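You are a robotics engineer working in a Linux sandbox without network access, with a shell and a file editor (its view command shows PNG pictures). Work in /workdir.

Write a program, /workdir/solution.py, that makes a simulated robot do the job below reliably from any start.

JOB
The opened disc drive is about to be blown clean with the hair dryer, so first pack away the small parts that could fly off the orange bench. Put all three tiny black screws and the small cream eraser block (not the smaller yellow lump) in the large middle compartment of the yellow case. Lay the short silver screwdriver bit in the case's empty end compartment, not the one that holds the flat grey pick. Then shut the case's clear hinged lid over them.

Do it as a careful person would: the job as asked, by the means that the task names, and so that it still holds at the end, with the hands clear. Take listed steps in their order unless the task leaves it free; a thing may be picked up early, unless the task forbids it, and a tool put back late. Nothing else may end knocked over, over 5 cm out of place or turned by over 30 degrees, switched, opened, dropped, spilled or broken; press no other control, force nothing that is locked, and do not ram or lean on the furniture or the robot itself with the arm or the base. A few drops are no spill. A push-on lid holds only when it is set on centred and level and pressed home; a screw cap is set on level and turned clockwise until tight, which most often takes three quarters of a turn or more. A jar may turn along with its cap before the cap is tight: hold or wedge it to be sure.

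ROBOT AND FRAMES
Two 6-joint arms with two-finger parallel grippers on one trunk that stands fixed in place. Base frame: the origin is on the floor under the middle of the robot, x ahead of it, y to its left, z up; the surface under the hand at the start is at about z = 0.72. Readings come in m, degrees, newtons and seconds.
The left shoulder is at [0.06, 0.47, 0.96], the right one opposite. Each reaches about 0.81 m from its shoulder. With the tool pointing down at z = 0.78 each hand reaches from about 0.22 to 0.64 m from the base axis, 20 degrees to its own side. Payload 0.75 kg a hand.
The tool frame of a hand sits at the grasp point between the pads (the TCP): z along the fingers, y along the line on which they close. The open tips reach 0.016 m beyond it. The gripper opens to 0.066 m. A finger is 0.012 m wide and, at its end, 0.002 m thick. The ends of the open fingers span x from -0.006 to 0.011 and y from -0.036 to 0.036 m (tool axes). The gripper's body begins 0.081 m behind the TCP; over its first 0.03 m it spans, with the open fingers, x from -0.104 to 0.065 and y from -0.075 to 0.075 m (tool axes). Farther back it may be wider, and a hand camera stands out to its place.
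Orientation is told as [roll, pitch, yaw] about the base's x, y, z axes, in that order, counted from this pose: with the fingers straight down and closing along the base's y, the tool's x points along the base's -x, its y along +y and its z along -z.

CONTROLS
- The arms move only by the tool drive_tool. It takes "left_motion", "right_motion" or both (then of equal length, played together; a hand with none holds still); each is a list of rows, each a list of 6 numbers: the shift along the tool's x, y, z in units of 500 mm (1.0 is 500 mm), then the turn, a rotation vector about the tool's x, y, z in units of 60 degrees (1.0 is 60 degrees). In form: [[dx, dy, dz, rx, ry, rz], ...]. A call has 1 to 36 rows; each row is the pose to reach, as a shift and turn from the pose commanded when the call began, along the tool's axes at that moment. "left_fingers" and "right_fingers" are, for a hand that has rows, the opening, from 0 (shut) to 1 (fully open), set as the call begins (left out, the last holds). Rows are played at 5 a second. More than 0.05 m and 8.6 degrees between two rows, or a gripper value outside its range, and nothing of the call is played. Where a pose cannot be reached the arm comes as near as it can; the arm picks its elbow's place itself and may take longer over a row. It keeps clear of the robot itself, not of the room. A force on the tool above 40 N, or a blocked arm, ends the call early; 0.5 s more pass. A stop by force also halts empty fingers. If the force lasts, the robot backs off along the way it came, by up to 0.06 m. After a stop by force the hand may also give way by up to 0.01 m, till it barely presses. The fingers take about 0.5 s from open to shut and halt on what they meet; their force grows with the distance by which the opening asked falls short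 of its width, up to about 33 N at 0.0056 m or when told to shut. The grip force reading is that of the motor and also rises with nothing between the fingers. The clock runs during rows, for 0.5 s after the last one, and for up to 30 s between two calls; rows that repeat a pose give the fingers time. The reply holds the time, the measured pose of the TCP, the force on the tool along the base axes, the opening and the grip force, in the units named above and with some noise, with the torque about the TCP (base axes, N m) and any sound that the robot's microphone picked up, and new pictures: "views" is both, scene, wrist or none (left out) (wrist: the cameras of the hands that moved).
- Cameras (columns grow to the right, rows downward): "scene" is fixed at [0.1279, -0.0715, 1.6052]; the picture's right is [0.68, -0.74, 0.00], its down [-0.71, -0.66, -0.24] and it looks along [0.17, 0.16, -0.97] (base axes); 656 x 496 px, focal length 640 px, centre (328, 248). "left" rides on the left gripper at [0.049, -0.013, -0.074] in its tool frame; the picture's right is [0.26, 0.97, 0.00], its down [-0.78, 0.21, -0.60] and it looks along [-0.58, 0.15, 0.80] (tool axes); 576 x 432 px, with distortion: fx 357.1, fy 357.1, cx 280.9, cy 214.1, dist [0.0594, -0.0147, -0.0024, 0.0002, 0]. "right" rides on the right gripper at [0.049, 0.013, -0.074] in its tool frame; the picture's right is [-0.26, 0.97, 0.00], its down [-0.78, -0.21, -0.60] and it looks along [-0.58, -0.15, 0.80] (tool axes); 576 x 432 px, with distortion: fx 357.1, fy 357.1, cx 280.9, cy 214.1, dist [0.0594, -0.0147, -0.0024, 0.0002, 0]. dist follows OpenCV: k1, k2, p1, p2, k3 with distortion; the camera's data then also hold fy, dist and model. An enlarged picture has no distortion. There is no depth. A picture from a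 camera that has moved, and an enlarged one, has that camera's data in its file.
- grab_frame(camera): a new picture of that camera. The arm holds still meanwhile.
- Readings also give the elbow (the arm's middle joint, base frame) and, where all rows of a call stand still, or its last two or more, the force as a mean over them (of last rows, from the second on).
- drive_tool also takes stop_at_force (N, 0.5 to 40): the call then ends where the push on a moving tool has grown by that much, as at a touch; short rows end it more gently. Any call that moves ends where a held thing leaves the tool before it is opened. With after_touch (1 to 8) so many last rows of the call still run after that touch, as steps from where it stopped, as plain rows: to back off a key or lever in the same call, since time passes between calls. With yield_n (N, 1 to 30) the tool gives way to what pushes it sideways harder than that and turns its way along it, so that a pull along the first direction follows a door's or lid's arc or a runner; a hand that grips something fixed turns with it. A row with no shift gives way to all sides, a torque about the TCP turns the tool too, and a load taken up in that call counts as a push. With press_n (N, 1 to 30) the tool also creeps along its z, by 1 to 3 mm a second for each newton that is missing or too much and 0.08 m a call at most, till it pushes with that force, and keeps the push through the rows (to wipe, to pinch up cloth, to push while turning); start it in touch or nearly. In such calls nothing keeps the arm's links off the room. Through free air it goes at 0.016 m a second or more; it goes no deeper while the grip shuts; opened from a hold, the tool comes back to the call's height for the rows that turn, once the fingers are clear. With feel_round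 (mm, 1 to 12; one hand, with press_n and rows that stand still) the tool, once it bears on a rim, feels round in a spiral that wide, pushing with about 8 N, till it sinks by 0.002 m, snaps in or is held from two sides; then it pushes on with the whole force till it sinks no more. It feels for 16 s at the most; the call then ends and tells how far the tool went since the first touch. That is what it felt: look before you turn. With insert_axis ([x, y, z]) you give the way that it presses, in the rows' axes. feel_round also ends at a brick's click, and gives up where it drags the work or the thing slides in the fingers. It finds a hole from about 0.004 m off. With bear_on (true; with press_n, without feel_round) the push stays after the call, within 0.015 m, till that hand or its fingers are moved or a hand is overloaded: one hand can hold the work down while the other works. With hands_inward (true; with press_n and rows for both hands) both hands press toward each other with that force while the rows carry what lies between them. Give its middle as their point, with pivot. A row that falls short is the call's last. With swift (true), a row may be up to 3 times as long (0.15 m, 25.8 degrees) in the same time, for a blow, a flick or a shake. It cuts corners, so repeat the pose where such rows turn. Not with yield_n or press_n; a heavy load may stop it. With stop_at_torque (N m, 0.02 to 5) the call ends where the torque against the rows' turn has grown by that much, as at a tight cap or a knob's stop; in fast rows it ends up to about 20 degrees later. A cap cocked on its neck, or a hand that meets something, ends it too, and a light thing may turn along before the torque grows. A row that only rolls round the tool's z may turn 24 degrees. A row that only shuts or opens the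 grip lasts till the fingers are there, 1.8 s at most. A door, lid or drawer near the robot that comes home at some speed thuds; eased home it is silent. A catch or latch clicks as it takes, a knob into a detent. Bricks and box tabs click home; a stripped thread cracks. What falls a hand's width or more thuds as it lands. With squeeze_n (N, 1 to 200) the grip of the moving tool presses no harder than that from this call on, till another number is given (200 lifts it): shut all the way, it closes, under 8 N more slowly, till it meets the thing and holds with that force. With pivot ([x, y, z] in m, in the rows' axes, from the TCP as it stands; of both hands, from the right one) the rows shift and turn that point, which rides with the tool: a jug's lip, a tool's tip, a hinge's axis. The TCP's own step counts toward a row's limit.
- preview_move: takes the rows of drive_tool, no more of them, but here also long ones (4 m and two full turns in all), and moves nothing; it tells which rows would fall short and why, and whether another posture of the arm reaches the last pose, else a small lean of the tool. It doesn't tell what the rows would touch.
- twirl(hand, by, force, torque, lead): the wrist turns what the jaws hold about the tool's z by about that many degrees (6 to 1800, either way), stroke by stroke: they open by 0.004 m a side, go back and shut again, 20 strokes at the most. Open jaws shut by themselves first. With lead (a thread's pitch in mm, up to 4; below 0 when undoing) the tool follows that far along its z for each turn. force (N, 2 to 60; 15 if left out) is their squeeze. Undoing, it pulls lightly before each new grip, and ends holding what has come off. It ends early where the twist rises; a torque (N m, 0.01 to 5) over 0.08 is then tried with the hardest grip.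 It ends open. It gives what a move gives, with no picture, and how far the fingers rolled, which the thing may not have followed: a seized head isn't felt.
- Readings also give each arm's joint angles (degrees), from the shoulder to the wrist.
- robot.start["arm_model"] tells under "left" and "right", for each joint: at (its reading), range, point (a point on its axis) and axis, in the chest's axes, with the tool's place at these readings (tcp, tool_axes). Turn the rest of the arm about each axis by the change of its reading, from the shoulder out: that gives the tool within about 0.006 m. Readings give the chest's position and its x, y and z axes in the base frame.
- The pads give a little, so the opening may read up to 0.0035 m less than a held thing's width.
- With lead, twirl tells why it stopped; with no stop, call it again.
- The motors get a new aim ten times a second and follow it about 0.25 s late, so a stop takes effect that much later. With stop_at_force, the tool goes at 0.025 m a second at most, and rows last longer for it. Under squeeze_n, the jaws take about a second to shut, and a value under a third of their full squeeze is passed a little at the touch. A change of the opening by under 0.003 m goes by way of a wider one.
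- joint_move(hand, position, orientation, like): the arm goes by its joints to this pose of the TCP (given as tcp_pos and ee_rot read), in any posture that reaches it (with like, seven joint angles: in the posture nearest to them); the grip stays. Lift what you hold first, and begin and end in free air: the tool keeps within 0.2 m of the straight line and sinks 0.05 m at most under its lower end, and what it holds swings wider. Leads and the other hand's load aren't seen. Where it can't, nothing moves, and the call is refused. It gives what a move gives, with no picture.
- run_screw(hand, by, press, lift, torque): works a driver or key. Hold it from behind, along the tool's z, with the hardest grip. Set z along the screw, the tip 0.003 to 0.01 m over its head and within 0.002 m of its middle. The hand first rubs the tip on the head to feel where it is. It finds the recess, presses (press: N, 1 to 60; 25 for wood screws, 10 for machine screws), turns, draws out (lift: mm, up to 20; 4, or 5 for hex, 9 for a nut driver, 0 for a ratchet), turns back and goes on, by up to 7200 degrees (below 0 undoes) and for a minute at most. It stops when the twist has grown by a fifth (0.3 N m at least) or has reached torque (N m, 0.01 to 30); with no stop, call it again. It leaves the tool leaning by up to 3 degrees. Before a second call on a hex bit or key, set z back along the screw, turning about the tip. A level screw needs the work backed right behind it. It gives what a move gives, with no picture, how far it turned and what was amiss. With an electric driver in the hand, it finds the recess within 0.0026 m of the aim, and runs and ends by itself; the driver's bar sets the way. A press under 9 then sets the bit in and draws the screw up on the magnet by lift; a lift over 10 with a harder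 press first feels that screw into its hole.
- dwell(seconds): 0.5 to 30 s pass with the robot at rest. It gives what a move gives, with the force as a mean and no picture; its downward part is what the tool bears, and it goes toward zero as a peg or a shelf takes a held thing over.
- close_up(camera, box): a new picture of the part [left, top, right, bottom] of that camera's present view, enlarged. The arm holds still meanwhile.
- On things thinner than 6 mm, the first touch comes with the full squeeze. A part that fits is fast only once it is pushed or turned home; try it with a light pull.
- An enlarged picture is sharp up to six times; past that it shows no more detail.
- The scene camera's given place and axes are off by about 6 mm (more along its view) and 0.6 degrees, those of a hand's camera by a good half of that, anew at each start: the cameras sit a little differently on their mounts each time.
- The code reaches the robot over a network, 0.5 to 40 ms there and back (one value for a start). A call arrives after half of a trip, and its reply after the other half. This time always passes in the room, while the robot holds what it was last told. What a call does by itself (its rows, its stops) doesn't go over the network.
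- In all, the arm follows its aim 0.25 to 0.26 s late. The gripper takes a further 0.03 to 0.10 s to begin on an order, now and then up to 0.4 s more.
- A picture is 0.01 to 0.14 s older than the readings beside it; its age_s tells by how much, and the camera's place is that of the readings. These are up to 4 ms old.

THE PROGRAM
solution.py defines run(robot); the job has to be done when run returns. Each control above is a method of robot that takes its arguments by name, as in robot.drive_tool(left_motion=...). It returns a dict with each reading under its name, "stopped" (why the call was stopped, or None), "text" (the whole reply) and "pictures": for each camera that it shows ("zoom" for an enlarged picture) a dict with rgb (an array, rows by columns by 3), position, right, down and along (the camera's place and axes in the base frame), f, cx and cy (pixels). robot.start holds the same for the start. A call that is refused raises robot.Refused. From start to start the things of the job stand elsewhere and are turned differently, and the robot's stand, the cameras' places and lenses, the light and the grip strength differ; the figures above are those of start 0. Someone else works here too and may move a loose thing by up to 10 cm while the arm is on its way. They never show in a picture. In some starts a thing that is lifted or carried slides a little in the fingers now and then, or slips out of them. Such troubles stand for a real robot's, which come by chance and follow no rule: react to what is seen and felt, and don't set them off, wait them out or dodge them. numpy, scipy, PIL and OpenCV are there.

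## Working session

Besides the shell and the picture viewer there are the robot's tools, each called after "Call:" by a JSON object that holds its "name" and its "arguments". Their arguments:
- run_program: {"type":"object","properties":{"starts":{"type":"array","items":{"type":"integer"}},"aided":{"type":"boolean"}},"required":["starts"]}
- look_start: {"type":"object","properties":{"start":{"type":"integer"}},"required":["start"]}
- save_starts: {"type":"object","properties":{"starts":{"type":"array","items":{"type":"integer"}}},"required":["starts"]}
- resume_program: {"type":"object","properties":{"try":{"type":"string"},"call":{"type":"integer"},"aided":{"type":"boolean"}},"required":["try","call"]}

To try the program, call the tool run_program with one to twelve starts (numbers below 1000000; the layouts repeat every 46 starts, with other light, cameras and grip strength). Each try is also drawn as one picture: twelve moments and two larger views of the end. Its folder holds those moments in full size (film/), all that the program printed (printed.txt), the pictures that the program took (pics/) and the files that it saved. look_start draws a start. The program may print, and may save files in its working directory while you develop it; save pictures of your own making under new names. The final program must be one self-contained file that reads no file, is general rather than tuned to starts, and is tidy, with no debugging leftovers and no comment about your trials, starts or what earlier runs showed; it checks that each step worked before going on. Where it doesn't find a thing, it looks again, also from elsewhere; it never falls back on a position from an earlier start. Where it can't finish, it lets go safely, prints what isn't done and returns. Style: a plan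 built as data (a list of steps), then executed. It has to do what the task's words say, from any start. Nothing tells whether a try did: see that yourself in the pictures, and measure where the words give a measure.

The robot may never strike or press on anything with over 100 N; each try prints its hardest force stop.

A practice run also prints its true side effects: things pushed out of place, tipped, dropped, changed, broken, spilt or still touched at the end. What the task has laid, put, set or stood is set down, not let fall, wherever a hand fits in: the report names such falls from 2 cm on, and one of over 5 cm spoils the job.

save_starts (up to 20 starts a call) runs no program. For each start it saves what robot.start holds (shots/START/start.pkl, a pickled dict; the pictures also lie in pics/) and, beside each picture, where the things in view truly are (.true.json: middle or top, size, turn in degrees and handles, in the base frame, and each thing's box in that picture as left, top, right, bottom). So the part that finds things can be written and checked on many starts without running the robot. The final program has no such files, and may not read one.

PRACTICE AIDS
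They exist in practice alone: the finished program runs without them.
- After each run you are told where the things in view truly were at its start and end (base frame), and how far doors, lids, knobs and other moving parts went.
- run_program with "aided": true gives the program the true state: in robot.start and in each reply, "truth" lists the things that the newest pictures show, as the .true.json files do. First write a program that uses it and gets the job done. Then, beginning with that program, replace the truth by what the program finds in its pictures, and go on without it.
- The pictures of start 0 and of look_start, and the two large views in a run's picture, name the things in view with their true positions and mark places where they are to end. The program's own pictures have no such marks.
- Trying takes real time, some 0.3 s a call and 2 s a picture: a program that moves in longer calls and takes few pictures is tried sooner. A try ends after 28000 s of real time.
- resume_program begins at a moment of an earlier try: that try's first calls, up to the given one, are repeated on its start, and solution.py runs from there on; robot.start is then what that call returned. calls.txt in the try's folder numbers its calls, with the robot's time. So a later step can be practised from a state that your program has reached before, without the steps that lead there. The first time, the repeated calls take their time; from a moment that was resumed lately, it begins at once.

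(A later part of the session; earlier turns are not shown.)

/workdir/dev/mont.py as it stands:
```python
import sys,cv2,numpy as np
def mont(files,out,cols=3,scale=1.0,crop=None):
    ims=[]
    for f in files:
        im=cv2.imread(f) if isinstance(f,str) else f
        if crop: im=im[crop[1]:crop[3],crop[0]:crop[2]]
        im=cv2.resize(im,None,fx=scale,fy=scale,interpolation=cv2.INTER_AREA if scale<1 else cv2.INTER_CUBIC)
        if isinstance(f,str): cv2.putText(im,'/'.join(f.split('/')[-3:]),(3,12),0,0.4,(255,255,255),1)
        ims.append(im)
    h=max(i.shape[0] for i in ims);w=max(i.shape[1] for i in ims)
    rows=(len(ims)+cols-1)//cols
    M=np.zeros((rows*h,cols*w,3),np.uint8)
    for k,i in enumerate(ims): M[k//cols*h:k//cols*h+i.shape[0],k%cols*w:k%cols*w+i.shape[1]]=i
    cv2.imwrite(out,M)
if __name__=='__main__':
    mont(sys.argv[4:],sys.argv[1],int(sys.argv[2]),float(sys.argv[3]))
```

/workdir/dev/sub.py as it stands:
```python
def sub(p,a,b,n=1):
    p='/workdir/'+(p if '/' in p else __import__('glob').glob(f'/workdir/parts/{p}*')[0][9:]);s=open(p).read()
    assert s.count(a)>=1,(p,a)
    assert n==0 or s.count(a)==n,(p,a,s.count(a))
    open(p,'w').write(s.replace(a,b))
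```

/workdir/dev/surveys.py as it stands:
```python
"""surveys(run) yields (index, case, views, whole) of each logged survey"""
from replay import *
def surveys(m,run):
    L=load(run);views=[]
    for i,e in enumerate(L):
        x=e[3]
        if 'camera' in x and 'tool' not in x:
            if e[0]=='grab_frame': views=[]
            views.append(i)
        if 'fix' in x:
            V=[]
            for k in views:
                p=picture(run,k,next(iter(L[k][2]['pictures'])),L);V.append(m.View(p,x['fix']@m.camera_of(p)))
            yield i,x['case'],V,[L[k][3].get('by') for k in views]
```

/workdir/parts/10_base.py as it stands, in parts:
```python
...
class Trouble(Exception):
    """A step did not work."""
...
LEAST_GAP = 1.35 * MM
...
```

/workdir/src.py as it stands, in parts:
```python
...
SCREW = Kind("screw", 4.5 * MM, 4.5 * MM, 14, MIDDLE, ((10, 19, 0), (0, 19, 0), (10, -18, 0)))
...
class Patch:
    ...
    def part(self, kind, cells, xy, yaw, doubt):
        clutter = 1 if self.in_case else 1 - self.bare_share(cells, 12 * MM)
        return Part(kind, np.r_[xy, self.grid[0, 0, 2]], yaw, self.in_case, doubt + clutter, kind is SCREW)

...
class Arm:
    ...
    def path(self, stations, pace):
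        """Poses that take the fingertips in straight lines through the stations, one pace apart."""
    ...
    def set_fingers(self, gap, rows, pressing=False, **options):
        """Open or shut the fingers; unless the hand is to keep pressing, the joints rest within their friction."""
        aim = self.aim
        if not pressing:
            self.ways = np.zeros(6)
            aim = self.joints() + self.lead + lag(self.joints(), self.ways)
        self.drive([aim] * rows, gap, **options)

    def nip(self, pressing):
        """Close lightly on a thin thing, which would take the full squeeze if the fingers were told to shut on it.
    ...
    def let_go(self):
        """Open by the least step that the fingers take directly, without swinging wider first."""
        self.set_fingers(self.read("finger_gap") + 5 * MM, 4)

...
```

```bash
cd /workdir && cat parts/60_grips.py && cat dev/g8.py && cat dev/build.sh && sed -n 1,60p parts/30_parts.py
```

```text
# ---------------------------------------------------------------- choosing poses and routes

TRAVEL_HEIGHT = 135 * MM
CARRY_HEIGHT = 32 * MM
HOVER = 30 * MM
GRASP_ROOM = 11 * MM
RELEASE_ROOM = 3.5 * MM
# A standing screw is taken by its shank, this far over the bench: pinched at the rim of its flat head, it shoots off.
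SHANK_HOLD = 2.8 * MM


@dataclass(eq=False)
class Grip:
    """A way to hold a part: the angle from its length to the fingers' width, and the hand's lean.

    The surface is how much higher than expected the fingers have felt the bench.
    """
    arm: Arm
    part: Part
    across: float
    pitch: float
    roll: float
    surface: float = 0.0

    @property
    def width(self):
        crosswise = self.part.kind is ERASER and abs(np.cos(np.ravel(self.across)[0])) < 0.7
        return self.part.kind.length if crosswise else self.part.kind.width

    @property
    def rotation(self):
        return hand_rotation(self.part.yaw + self.across, self.pitch, self.roll)

    @property
    def height(self):
        """How far over the part's underside the fingers take it."""
        least = resting_height(self.rotation, self.width + GRASP_ROOM)
        over_head = SHANK_HOLD + 1.6 * MM * np.abs(np.sin(self.pitch))
        return np.maximum(least + 0.4 * MM, over_head) if self.part.upright else least

    def touching(self):
        """The pose in which the open fingers stand on the bench on both sides of the part."""
        return pose_round(self.part.centre, self.rotation, resting_height(self.rotation, self.width + GRASP_ROOM))

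    def holding(self):
        return pose_round(self.part.centre, self.rotation, self.height + self.surface)


def hand_rotation(yaw, pitch, roll):
    return turn(2, yaw) @ turn(0, roll) @ turn(1, pitch) @ DOWN


def leanings(yaws):
    """Yaw, pitch and roll of all hand orientations to try, and how awkward each is."""
    yaw, pitch, roll = (values.ravel() for values in
                        np.meshgrid(yaws, np.arange(-50, 41, 5) * DEG, np.arange(-20, 21, 5) * DEG))
    return yaw, pitch, roll, ((pitch - 3 * DEG) / (22 * DEG)) ** 2 + (roll / (9 * DEG)) ** 2


def backed_off(frames, distance):
    return shifted(frames, -frames[..., :3, 2] * np.asarray(distance)[..., None])


def raised(frames, height, along_tool=False):
    """The poses with the fingertips at least at that height over the bench."""
    rise = np.maximum(BENCH_Z + height - tip_of(frames)[..., 2], 0)
    return backed_off(frames, rise / -frames[..., 2, 2]) if along_tool else shifted(frames, UP * rise[..., None])


def bite_offset(rotation):
    """Where along the fingers' ends a part is taken: toward their lower corner."""
    return -5 * MM * rotation[..., 2, 0]


def resting_height(rotation, gap):
    """How far that place lies over the lowest corner of the fingers."""
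    return ((5.5 * MM - np.abs(bite_offset(rotation))) * np.abs(rotation[..., 2, 0])
            + (gap / 2 + MM) * np.abs(rotation[..., 2, 1]))


def pose_round(centre, rotation, height):
    """Poses with the fingers round a part, at a height over its underside."""
    bite = centre + np.multiply.outer(height - PART_HEIGHT / 2, UP)
    return pose_for_tip(bite - rotation[..., 0] * bite_offset(rotation)[..., None], rotation)


def pose_costs(arm, room, stations, gap, costs, wanted):
    """Costs of pose sequences with tight reach and tight room added; infinite where they fail or come too dear."""
    slack = arm.slack(stations).min(axis=0)
    elbow, spin = arm.joints_for(stations[0])[:, [2, 5]].T
    costs = costs + (45 * DEG / (elbow - 10 * DEG)) ** 2 + (spin / (160 * DEG)) ** 4
    costs = np.where(slack > 0, costs + 2 * np.maximum(1 - slack / (7 * DEG), 0) ** 2, np.inf)
    total = np.full(len(costs), np.inf)
    for batch in np.array_split(np.argsort(costs), len(costs) // 60 + 1):
        if not costs[batch[0]] < total.min() + 1:
            break
        free = room.clearance(stations[:, batch], gap).min(axis=0)
        total[batch] = np.where(free > 0, costs[batch] + 4 * np.maximum(1 - free / wanted, 0) ** 2, np.inf)
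    return total


def plan_releases(grip, room, spot):
    """Poses that lay a held part on a spot of the case's floor, best first, and their costs."""
    kind = grip.part.kind
    target = room.case @ pose([spot[0] * MM, spot[1] * MM, FLOOR + PART_HEIGHT / 2], turn(2, spot[2] * DEG))
    turns = np.arange(0, 360, 15 if kind is SCREW else 180) * DEG
    yaw, pitch, roll, costs = leanings(yaw_of(target) + grip.across + turns)
    tilt = np.hypot(pitch - grip.pitch, roll - grip.roll)
    costs = costs + (tilt / ((40 if kind is SCREW else 15) * DEG)) ** 2
    drops = np.arange(2, 14, 1.5)[:, None] * MM
    frames = pose_round(target[:3, 3], hand_rotation(yaw, pitch, roll), grip.height + drops).reshape(-1, 4, 4)
    costs = np.where(drops > np.sin(tilt) * kind.length / 2 + MM, costs + drops / (3 * MM), np.inf).ravel()
    stations = np.array([frames, raised(frames, CARRY_HEIGHT), raised(frames, TRAVEL_HEIGHT)])
    costs = pose_costs(grip.arm, room, stations, grip.width + RELEASE_ROOM, costs, 2 * MM)
    order = np.argsort(costs)[:np.isfinite(costs).sum()]
    return frames[order], costs[order]


def plan_grip(arms, room, part, spot, tried):
    """The best grip with which one arm can both take the part and lay it on the spot."""
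    options = []
    for arm, first in itertools.product(arms, (0, np.pi / 2) if part.kind is ERASER else (0,)):
        *angles, costs = leanings(first + np.arange(0, 360, 15 if part.kind is SCREW else 180) * DEG)
        grips = Grip(arm, part, *angles)
        frames = grips.touching()
        # Leaning toward its camera, the hand sees the part at a flat angle.
        costs = costs + (np.minimum(grips.pitch + 10 * DEG, 0) / (14 * DEG)) ** 2
        if part.kind is SCREW and not part.upright:
            costs = 2 * costs + 8 * np.sin(grips.across) ** 2
        for frame in tried:
            costs = costs + 3 * (frames[:, :3, 0] @ frame[:3, 0] > 0.7)
        stations = np.array([frames, backed_off(frames, HOVER / 2), raised(frames, TRAVEL_HEIGHT, True)])
        costs = pose_costs(arm, room, stations, grips.width + GRASP_ROOM, costs, 5 * MM)
        costs += first / 3 + 4 * norm(part.centre - arm.shoulder)
        for k in np.argsort(costs)[:1 if part.kind is SCREW else 8]:
            if np.isfinite(costs[k]):
                grip = Grip(arm, part, *(angle[k] for angle in angles))
                options += [(costs[k] + cost, grip) for cost in plan_releases(grip, room, spot)[1][:1]]
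    if not options:
        raise Trouble(f"no arm can take the {part.kind.name} where it lies")
    return min(options, key=lambda option: option[0])[1]


def behind_lid(case, angle, rotations, distance):
    """Poses of the shut hand at a distance from the back of the lid, with the fingertips near its free edge."""
    lid, contact = lid_frame(case, angle), np.array([0, 62 * MM, 2 * MM + distance])
    points = (hand_points(0) - TIP) @ np.swapaxes(lid[:3, :3].T @ rotations, -1, -2)
    over_lid = (points[..., 1] + contact[1] < LID_BLOCK[1, 1]) & (np.abs(points[..., 0]) < LID_BLOCK[1, 0])
    overlap = np.where(over_lid, -points[..., 2], 0).max(axis=-1)
    return pose_for_tip(carry(lid, contact) + overlap[:, None] * lid[:3, 2], rotations)


def plan_lid_push(arms, room):
    """The arm that swings the lid shut most easily, and its poses from behind the lid down to the rim."""
    yaw, pitch, roll, costs = leanings(yaw_of(room.case) + np.arange(0, 360, 15) * DEG)
    rotations = hand_rotation(yaw, pitch, roll)
    arcs = np.array([behind_lid(room.case, room.lid_angle, rotations, 16 * MM)]
                    + [behind_lid(room.case, angle, rotations, 0) for angle in np.linspace(room.lid_angle, 0, 12)])
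    approach, pressed = np.array([arcs[0], raised(arcs[0], TRAVEL_HEIGHT)]), shifted(arcs[-1:], -UP * 15 * MM)
    costs = np.array([pose_costs(arm, room, approach, 0, np.where(
        arm.slack(np.vstack([arcs, pressed])).min(axis=0) > DEG, costs, np.inf), 6 * MM) for arm in arms])
    if not np.isfinite(costs.min()):
        raise Trouble("no arm can get behind the lid")
    side, best = np.unravel_index(costs.argmin(), costs.shape)
    return arms[side], arcs[:, best]


def choose_route(arm, room, routes, gap):
    """The first of the routes with ample room, or else the roomiest one; None if all are blocked."""
    best_spare, best = -np.inf, None
    for route in routes:
        if arm.slack(np.array(route)).min() < -3 * DEG:
            continue
        frames = arm.path(route, 8 * MM)
        if arm.slack(frames).min() < -3 * DEG:
            continue
        tips = tip_of(frames)
        from_start = norm(tips - arm.tip())
        free = room.clearance(frames, gap)
        spare = (free - np.minimum(np.minimum(from_start, norm(tips - tips[-1])) / 4, 9 * MM)).min()
        if spare >= 0:
            return route
        if spare > best_spare and (free[from_start > 20 * MM] > -MM).all():
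            best_spare, best = spare, route
    return best


def high_routes(start, goal):
    """Ways for an empty hand over everything on the bench."""
    for out, back in itertools.product((False, True), repeat=2):
        yield [raised(start, TRAVEL_HEIGHT, out), raised(goal, TRAVEL_HEIGHT, back), goal]


def leaned_into_reach(arm, frame):
    """The pose, with the fingers pointing as far outward as the arm needs to get their tips there."""
    tip = tip_of(frame)
    axis = unit(np.cross(tip - arm.shoulder, UP))
    leans = Rotation.from_rotvec(np.arange(0, 31, 3)[:, None] * DEG * axis).as_matrix()
    frames = pose_for_tip(tip, leans @ frame[:3, :3])
    return frames[np.argmax(arm.slack(frames) > 2 * DEG)]


def low_routes(arm, case, goal):
    """Ways close over the bench and round the lid, so that a part that slips cannot fall far.

    Those that come in straight from the case's front go first, as they cross no other compartment.
    """
    detours = [[]]
    for x, front, back in itertools.product((-160, -110, 100), (55, 10), (-120, -180)):
        corners = [(0, back), (x, back), (x, front)]
        detours += [corners[k:] for k in range(3) if corners[k:] not in detours]
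    first, last = arm.joints(), arm.joints_for(goal)
    for entry in ([(carry(invert(case), tip_of(goal))[0] / MM, 55)], []):
        lines = [np.array([arm.tip(), *(carry(case, [x * MM, y * MM, CARRY_HEIGHT]) for x, y in detour + entry),
                           tip_of(goal)]) for detour in detours]
        for line in sorted(lines, key=lambda points: norm(np.diff(points, axis=0)).sum()):
            covered = np.cumsum(norm(np.diff(line[:-1], axis=0)))[:, None]
            turned = arm.tool_at(first + covered / covered[-1:] * (last - first))
            yield [leaned_into_reach(arm, frame) for frame in pose_for_tip(line[1:-1], turned[:, :3, :3])] + [goal]


def viewpoints(arm, target):
    """Poses from which the hand camera sees a point between the open fingers, and the ways toward the camera."""
    yaw, pitch, roll, _ = leanings(np.arange(0, 360, 15) * DEG)
    rotations = hand_rotation(yaw, pitch, roll)
    toward = -rotations @ arm.mount[:3, 2]
    to_tip = rotations @ (TIP - arm.mount[:3, 3])
    distance = (BENCH_Z + TRAVEL_HEIGHT - target[2] - to_tip[:, 2]) / np.maximum(toward[:, 2], 0.1)
    frames = pose_for_tip(target + toward * distance[:, None] + to_tip, rotations)
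    usable = ((toward[:, 2] > 0.68) & (arm.slack(frames) > 14 * DEG) & (np.hypot(pitch, roll) < 33 * DEG)
              & (tip_of(frames)[:, 0] > TRUNK_BLOCK[1, 0] + 60 * MM)
              & (np.abs(backed_off(frames, HAND_LENGTH)[:, 1, 3]) < 0.38))
    return frames[usable], toward[usable]


def spread_out(features, first, count):
    """Indices of rows that lie far from each other."""
    chosen = [first]
    while len(chosen) < count:
        chosen.append(int(np.min([norm(features - features[k]) for k in chosen], axis=0).argmax()))
    return chosen



def trial(robot):
    job = Job(robot); job.survey(); job.calibrate('left'); job.calibrate('right')
    rng = np.random.default_rng(int(abs(job.room.case[0, 3]) * 1e5))
    part = None; used = []
    for n in range(130):
        if len(LOG) > 1400: break
        try:
            if part is None or n % 4 == 0:
                if n: job.survey()
                ps = sorted((p for p in job.loose(SCREW) if p.doubt < .33 and not p.in_case), key=lambda p: p.centre[1])
                if not ps: break
                part = ps[n // 4 % len(ps)]
            job.tried = job.tried[-1:] if rng.random() < .7 else []
            G['SHANK_HOLD'] = h = (2.2, 2.8)[int(rng.random() < .5)] * MM
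            try: grip = job.approach(part, SCREW.spots[0])
            except Trouble: job.missed.append(part); raise
            arm = grip.arm; part = grip.part
            job.straddle(grip)
            floor = tip_of(grip.holding())[2] - grip.height; k = len(LOG) - 1
            z0 = (arm.tip()[2] - floor) / MM; why = ''
            try:
                if arm.nip(not part.upright): arm.set_fingers(0, 4, True, squeeze_n=14)
                else: why = 'nonip'
            except Trouble as t: why = str(t)[45:80]
            ok = arm.read('finger_gap') > .5 * MM and not why
            seq = ' '.join(f"{e[2][arm.side + '_finger_gap'] / MM:.1f}/{e[2][arm.side + '_finger_force']:.0f}" for e in LOG[k + 1:] if e[1][arm.side + '_fingers'] < .05)
            say('TRY', k, 'ok' if ok else 'FAIL', *np.round([h / MM, grip.pitch / DEG, z0, (arm.tip()[2] - floor) / MM, *(part.centre[:2] / MM)], 1), arm.side, 'up' if part.upright else 'lie', seq, why)
            arm.set_fingers(grip.width + GRASP_ROOM, 2, True, squeeze_n=200)
            arm.glide([backed_off(grip.holding(), HOVER)], 10 * MM)
            if not ok: part = None
        except Trouble:
            part = None
cd /workdir; cat parts/*.py > src.py
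if [ "$1" = final ]; then cp src.py solution.py; else cat src.py dev/wrap.py $1 > solution.py; fi
# ---------------------------------------------------------------- the small parts

PART_HEIGHT = 7 * MM
EMPTY_END, MIDDLE = 0, 1
# The head and the shank of a screw: radius, start and end.
SCREW_SECTIONS = np.array([[2.25, 0, 1.2], [1.15, 1.2, 6.4]]) * MM


@dataclass(frozen=True)
class Kind:
    """A kind of part, with its compartment and a spot for each piece (x and y in mm, turn in degrees)."""
    name: str
    length: float
    width: float
    squeeze: float
    compartment: int
    spots: tuple


SCREW = Kind("screw", 4.5 * MM, 4.5 * MM, 14, MIDDLE, ((10, 19, 0), (0, 19, 0), (10, -18, 0)))
ERASER = Kind("eraser", 26 * MM, 12 * MM, 14, MIDDLE, ((-12, -19, 0),))
BIT = Kind("bit", 40 * MM, 7 * MM, 18, EMPTY_END, ((-45.7, -1, 90),))


@dataclass(eq=False)
class Part:
    kind: Kind
    centre: np.ndarray
    yaw: float
    in_case: bool
    doubt: float
    upright: bool
    packed: bool = False

    def matches(self, other, leeway=4 * MM):
        return self.kind is other.kind and norm(self.centre - other.centre) < self.kind.length / 2 + leeway


class Patch:
    """The orange bench or the case's yellow floor, drawn from above out of one or more views."""

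    def __init__(self, views, frame, half_x, half_y, step, in_case=False):
        self.step, self.in_case = step, in_case
        self.grid = carry(frame, plane_grid(half_x, half_y, step, PART_HEIGHT / 2 + FLOOR * in_case))
        rgb, self.clear = views[0].sample(self.grid)
        for view in views[1:]:
            more, clear = view.sample(self.grid)
            rgb[clear] = more[clear]
            self.clear |= clear
        self.red, green, blue = channels(rgb, 0.35 * MM / step)
        weak = blue if in_case else green
        self.tint = (self.red - weak) / (self.red + weak + 50)
        # The bare bench looks paler where it gleams.
        self.bare = (self.tint > np.interp(self.red, (170, 230), (0.18, 0.1))) & (blue < 1.12 * green + 3)
        self.yellow = is_yellow(self.red, green, blue)
        # A very slanting view draws the outlines of the parts out.
        sight = views[0].camera[:3, 3] - frame[:3, 3]
        self.smear = PART_HEIGHT * max(norm(sight[:2]) / sight[2] - 0.8, 0)

    def morph(self, image, operation, size):
```

```bash
cd /workdir && python dev/end.py '027*' && cat dev/end.py
```

```text
12
"""end.py glob [cols]: the case in the last two surveys (before and after the lid)"""
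import sys;sys.path.insert(0,'/workdir/dev')
from replay import *
from surveys import surveys
from mont import mont
m=module();ims=[]
for run in sorted(glob.glob('/workdir/runs/'+sys.argv[1])):
    V=[(i,case,views[1]) for i,case,views,by in surveys(m,run)]
    for i,case,v in (V[-2:] if os.environ.get('BOTH') else V[-2:-1]):
        im=np.ascontiguousarray(v.sample(m.carry(case,m.plane_grid(.072,.045,.0004,.0065)))[0][::-1,:,::-1].astype(np.uint8))
        cv2.putText(im,f'{os.path.basename(run)} {i}',(3,12),0,.45,(255,255,255));ims.append(im)
mont(ims,'/workdir/view/a.png',int(sys.argv[2]) if sys.argv[2:] else 4,1);print(len(ims))
```

View /workdir/view/a.png

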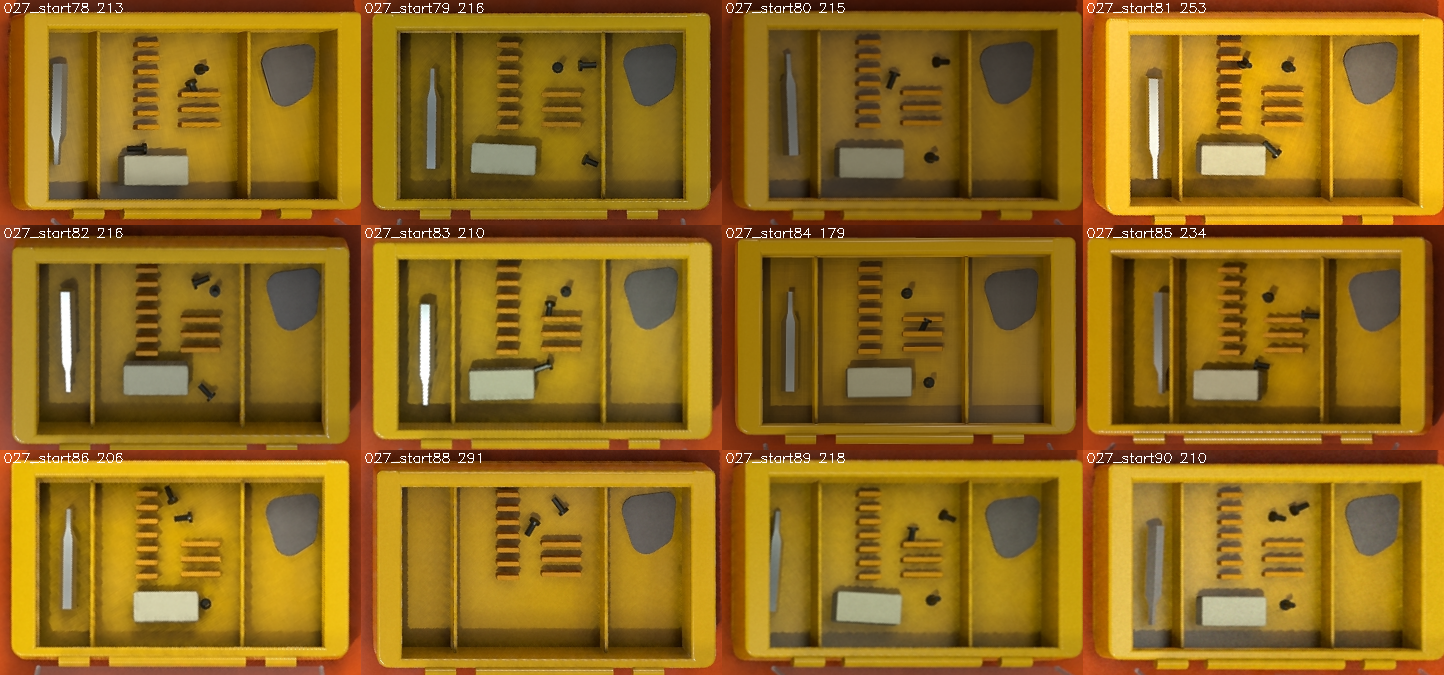

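```bash
cd /workdir && cat > /tmp/e.py <<'EOF'
import sys;sys.path.insert(0,'/workdir/dev')
from sub import sub
sub('70','''        self.taken[part.kind] += 1
        arm.set_fingers(0, 6, pressing=not part.upright, squeeze_n=part.kind.squeeze)
''','''        if part.kind is SCREW and not arm.nip(pressing=not part.upright):
            arm.let_go()
            raise Trouble("the fingers do not feel the screw")
        self.taken[part.kind] += 1
        arm.set_fingers(0, 6, pressing=True, squeeze_n=part.kind.squeeze)
''')
sub('50','return self.gap == 0 and','return self.gap <= LEAST_GAP and')
EOF
python /tmp/e.py && bash dev/build.sh && python -c "import solution"
```

```text
(no output)
```

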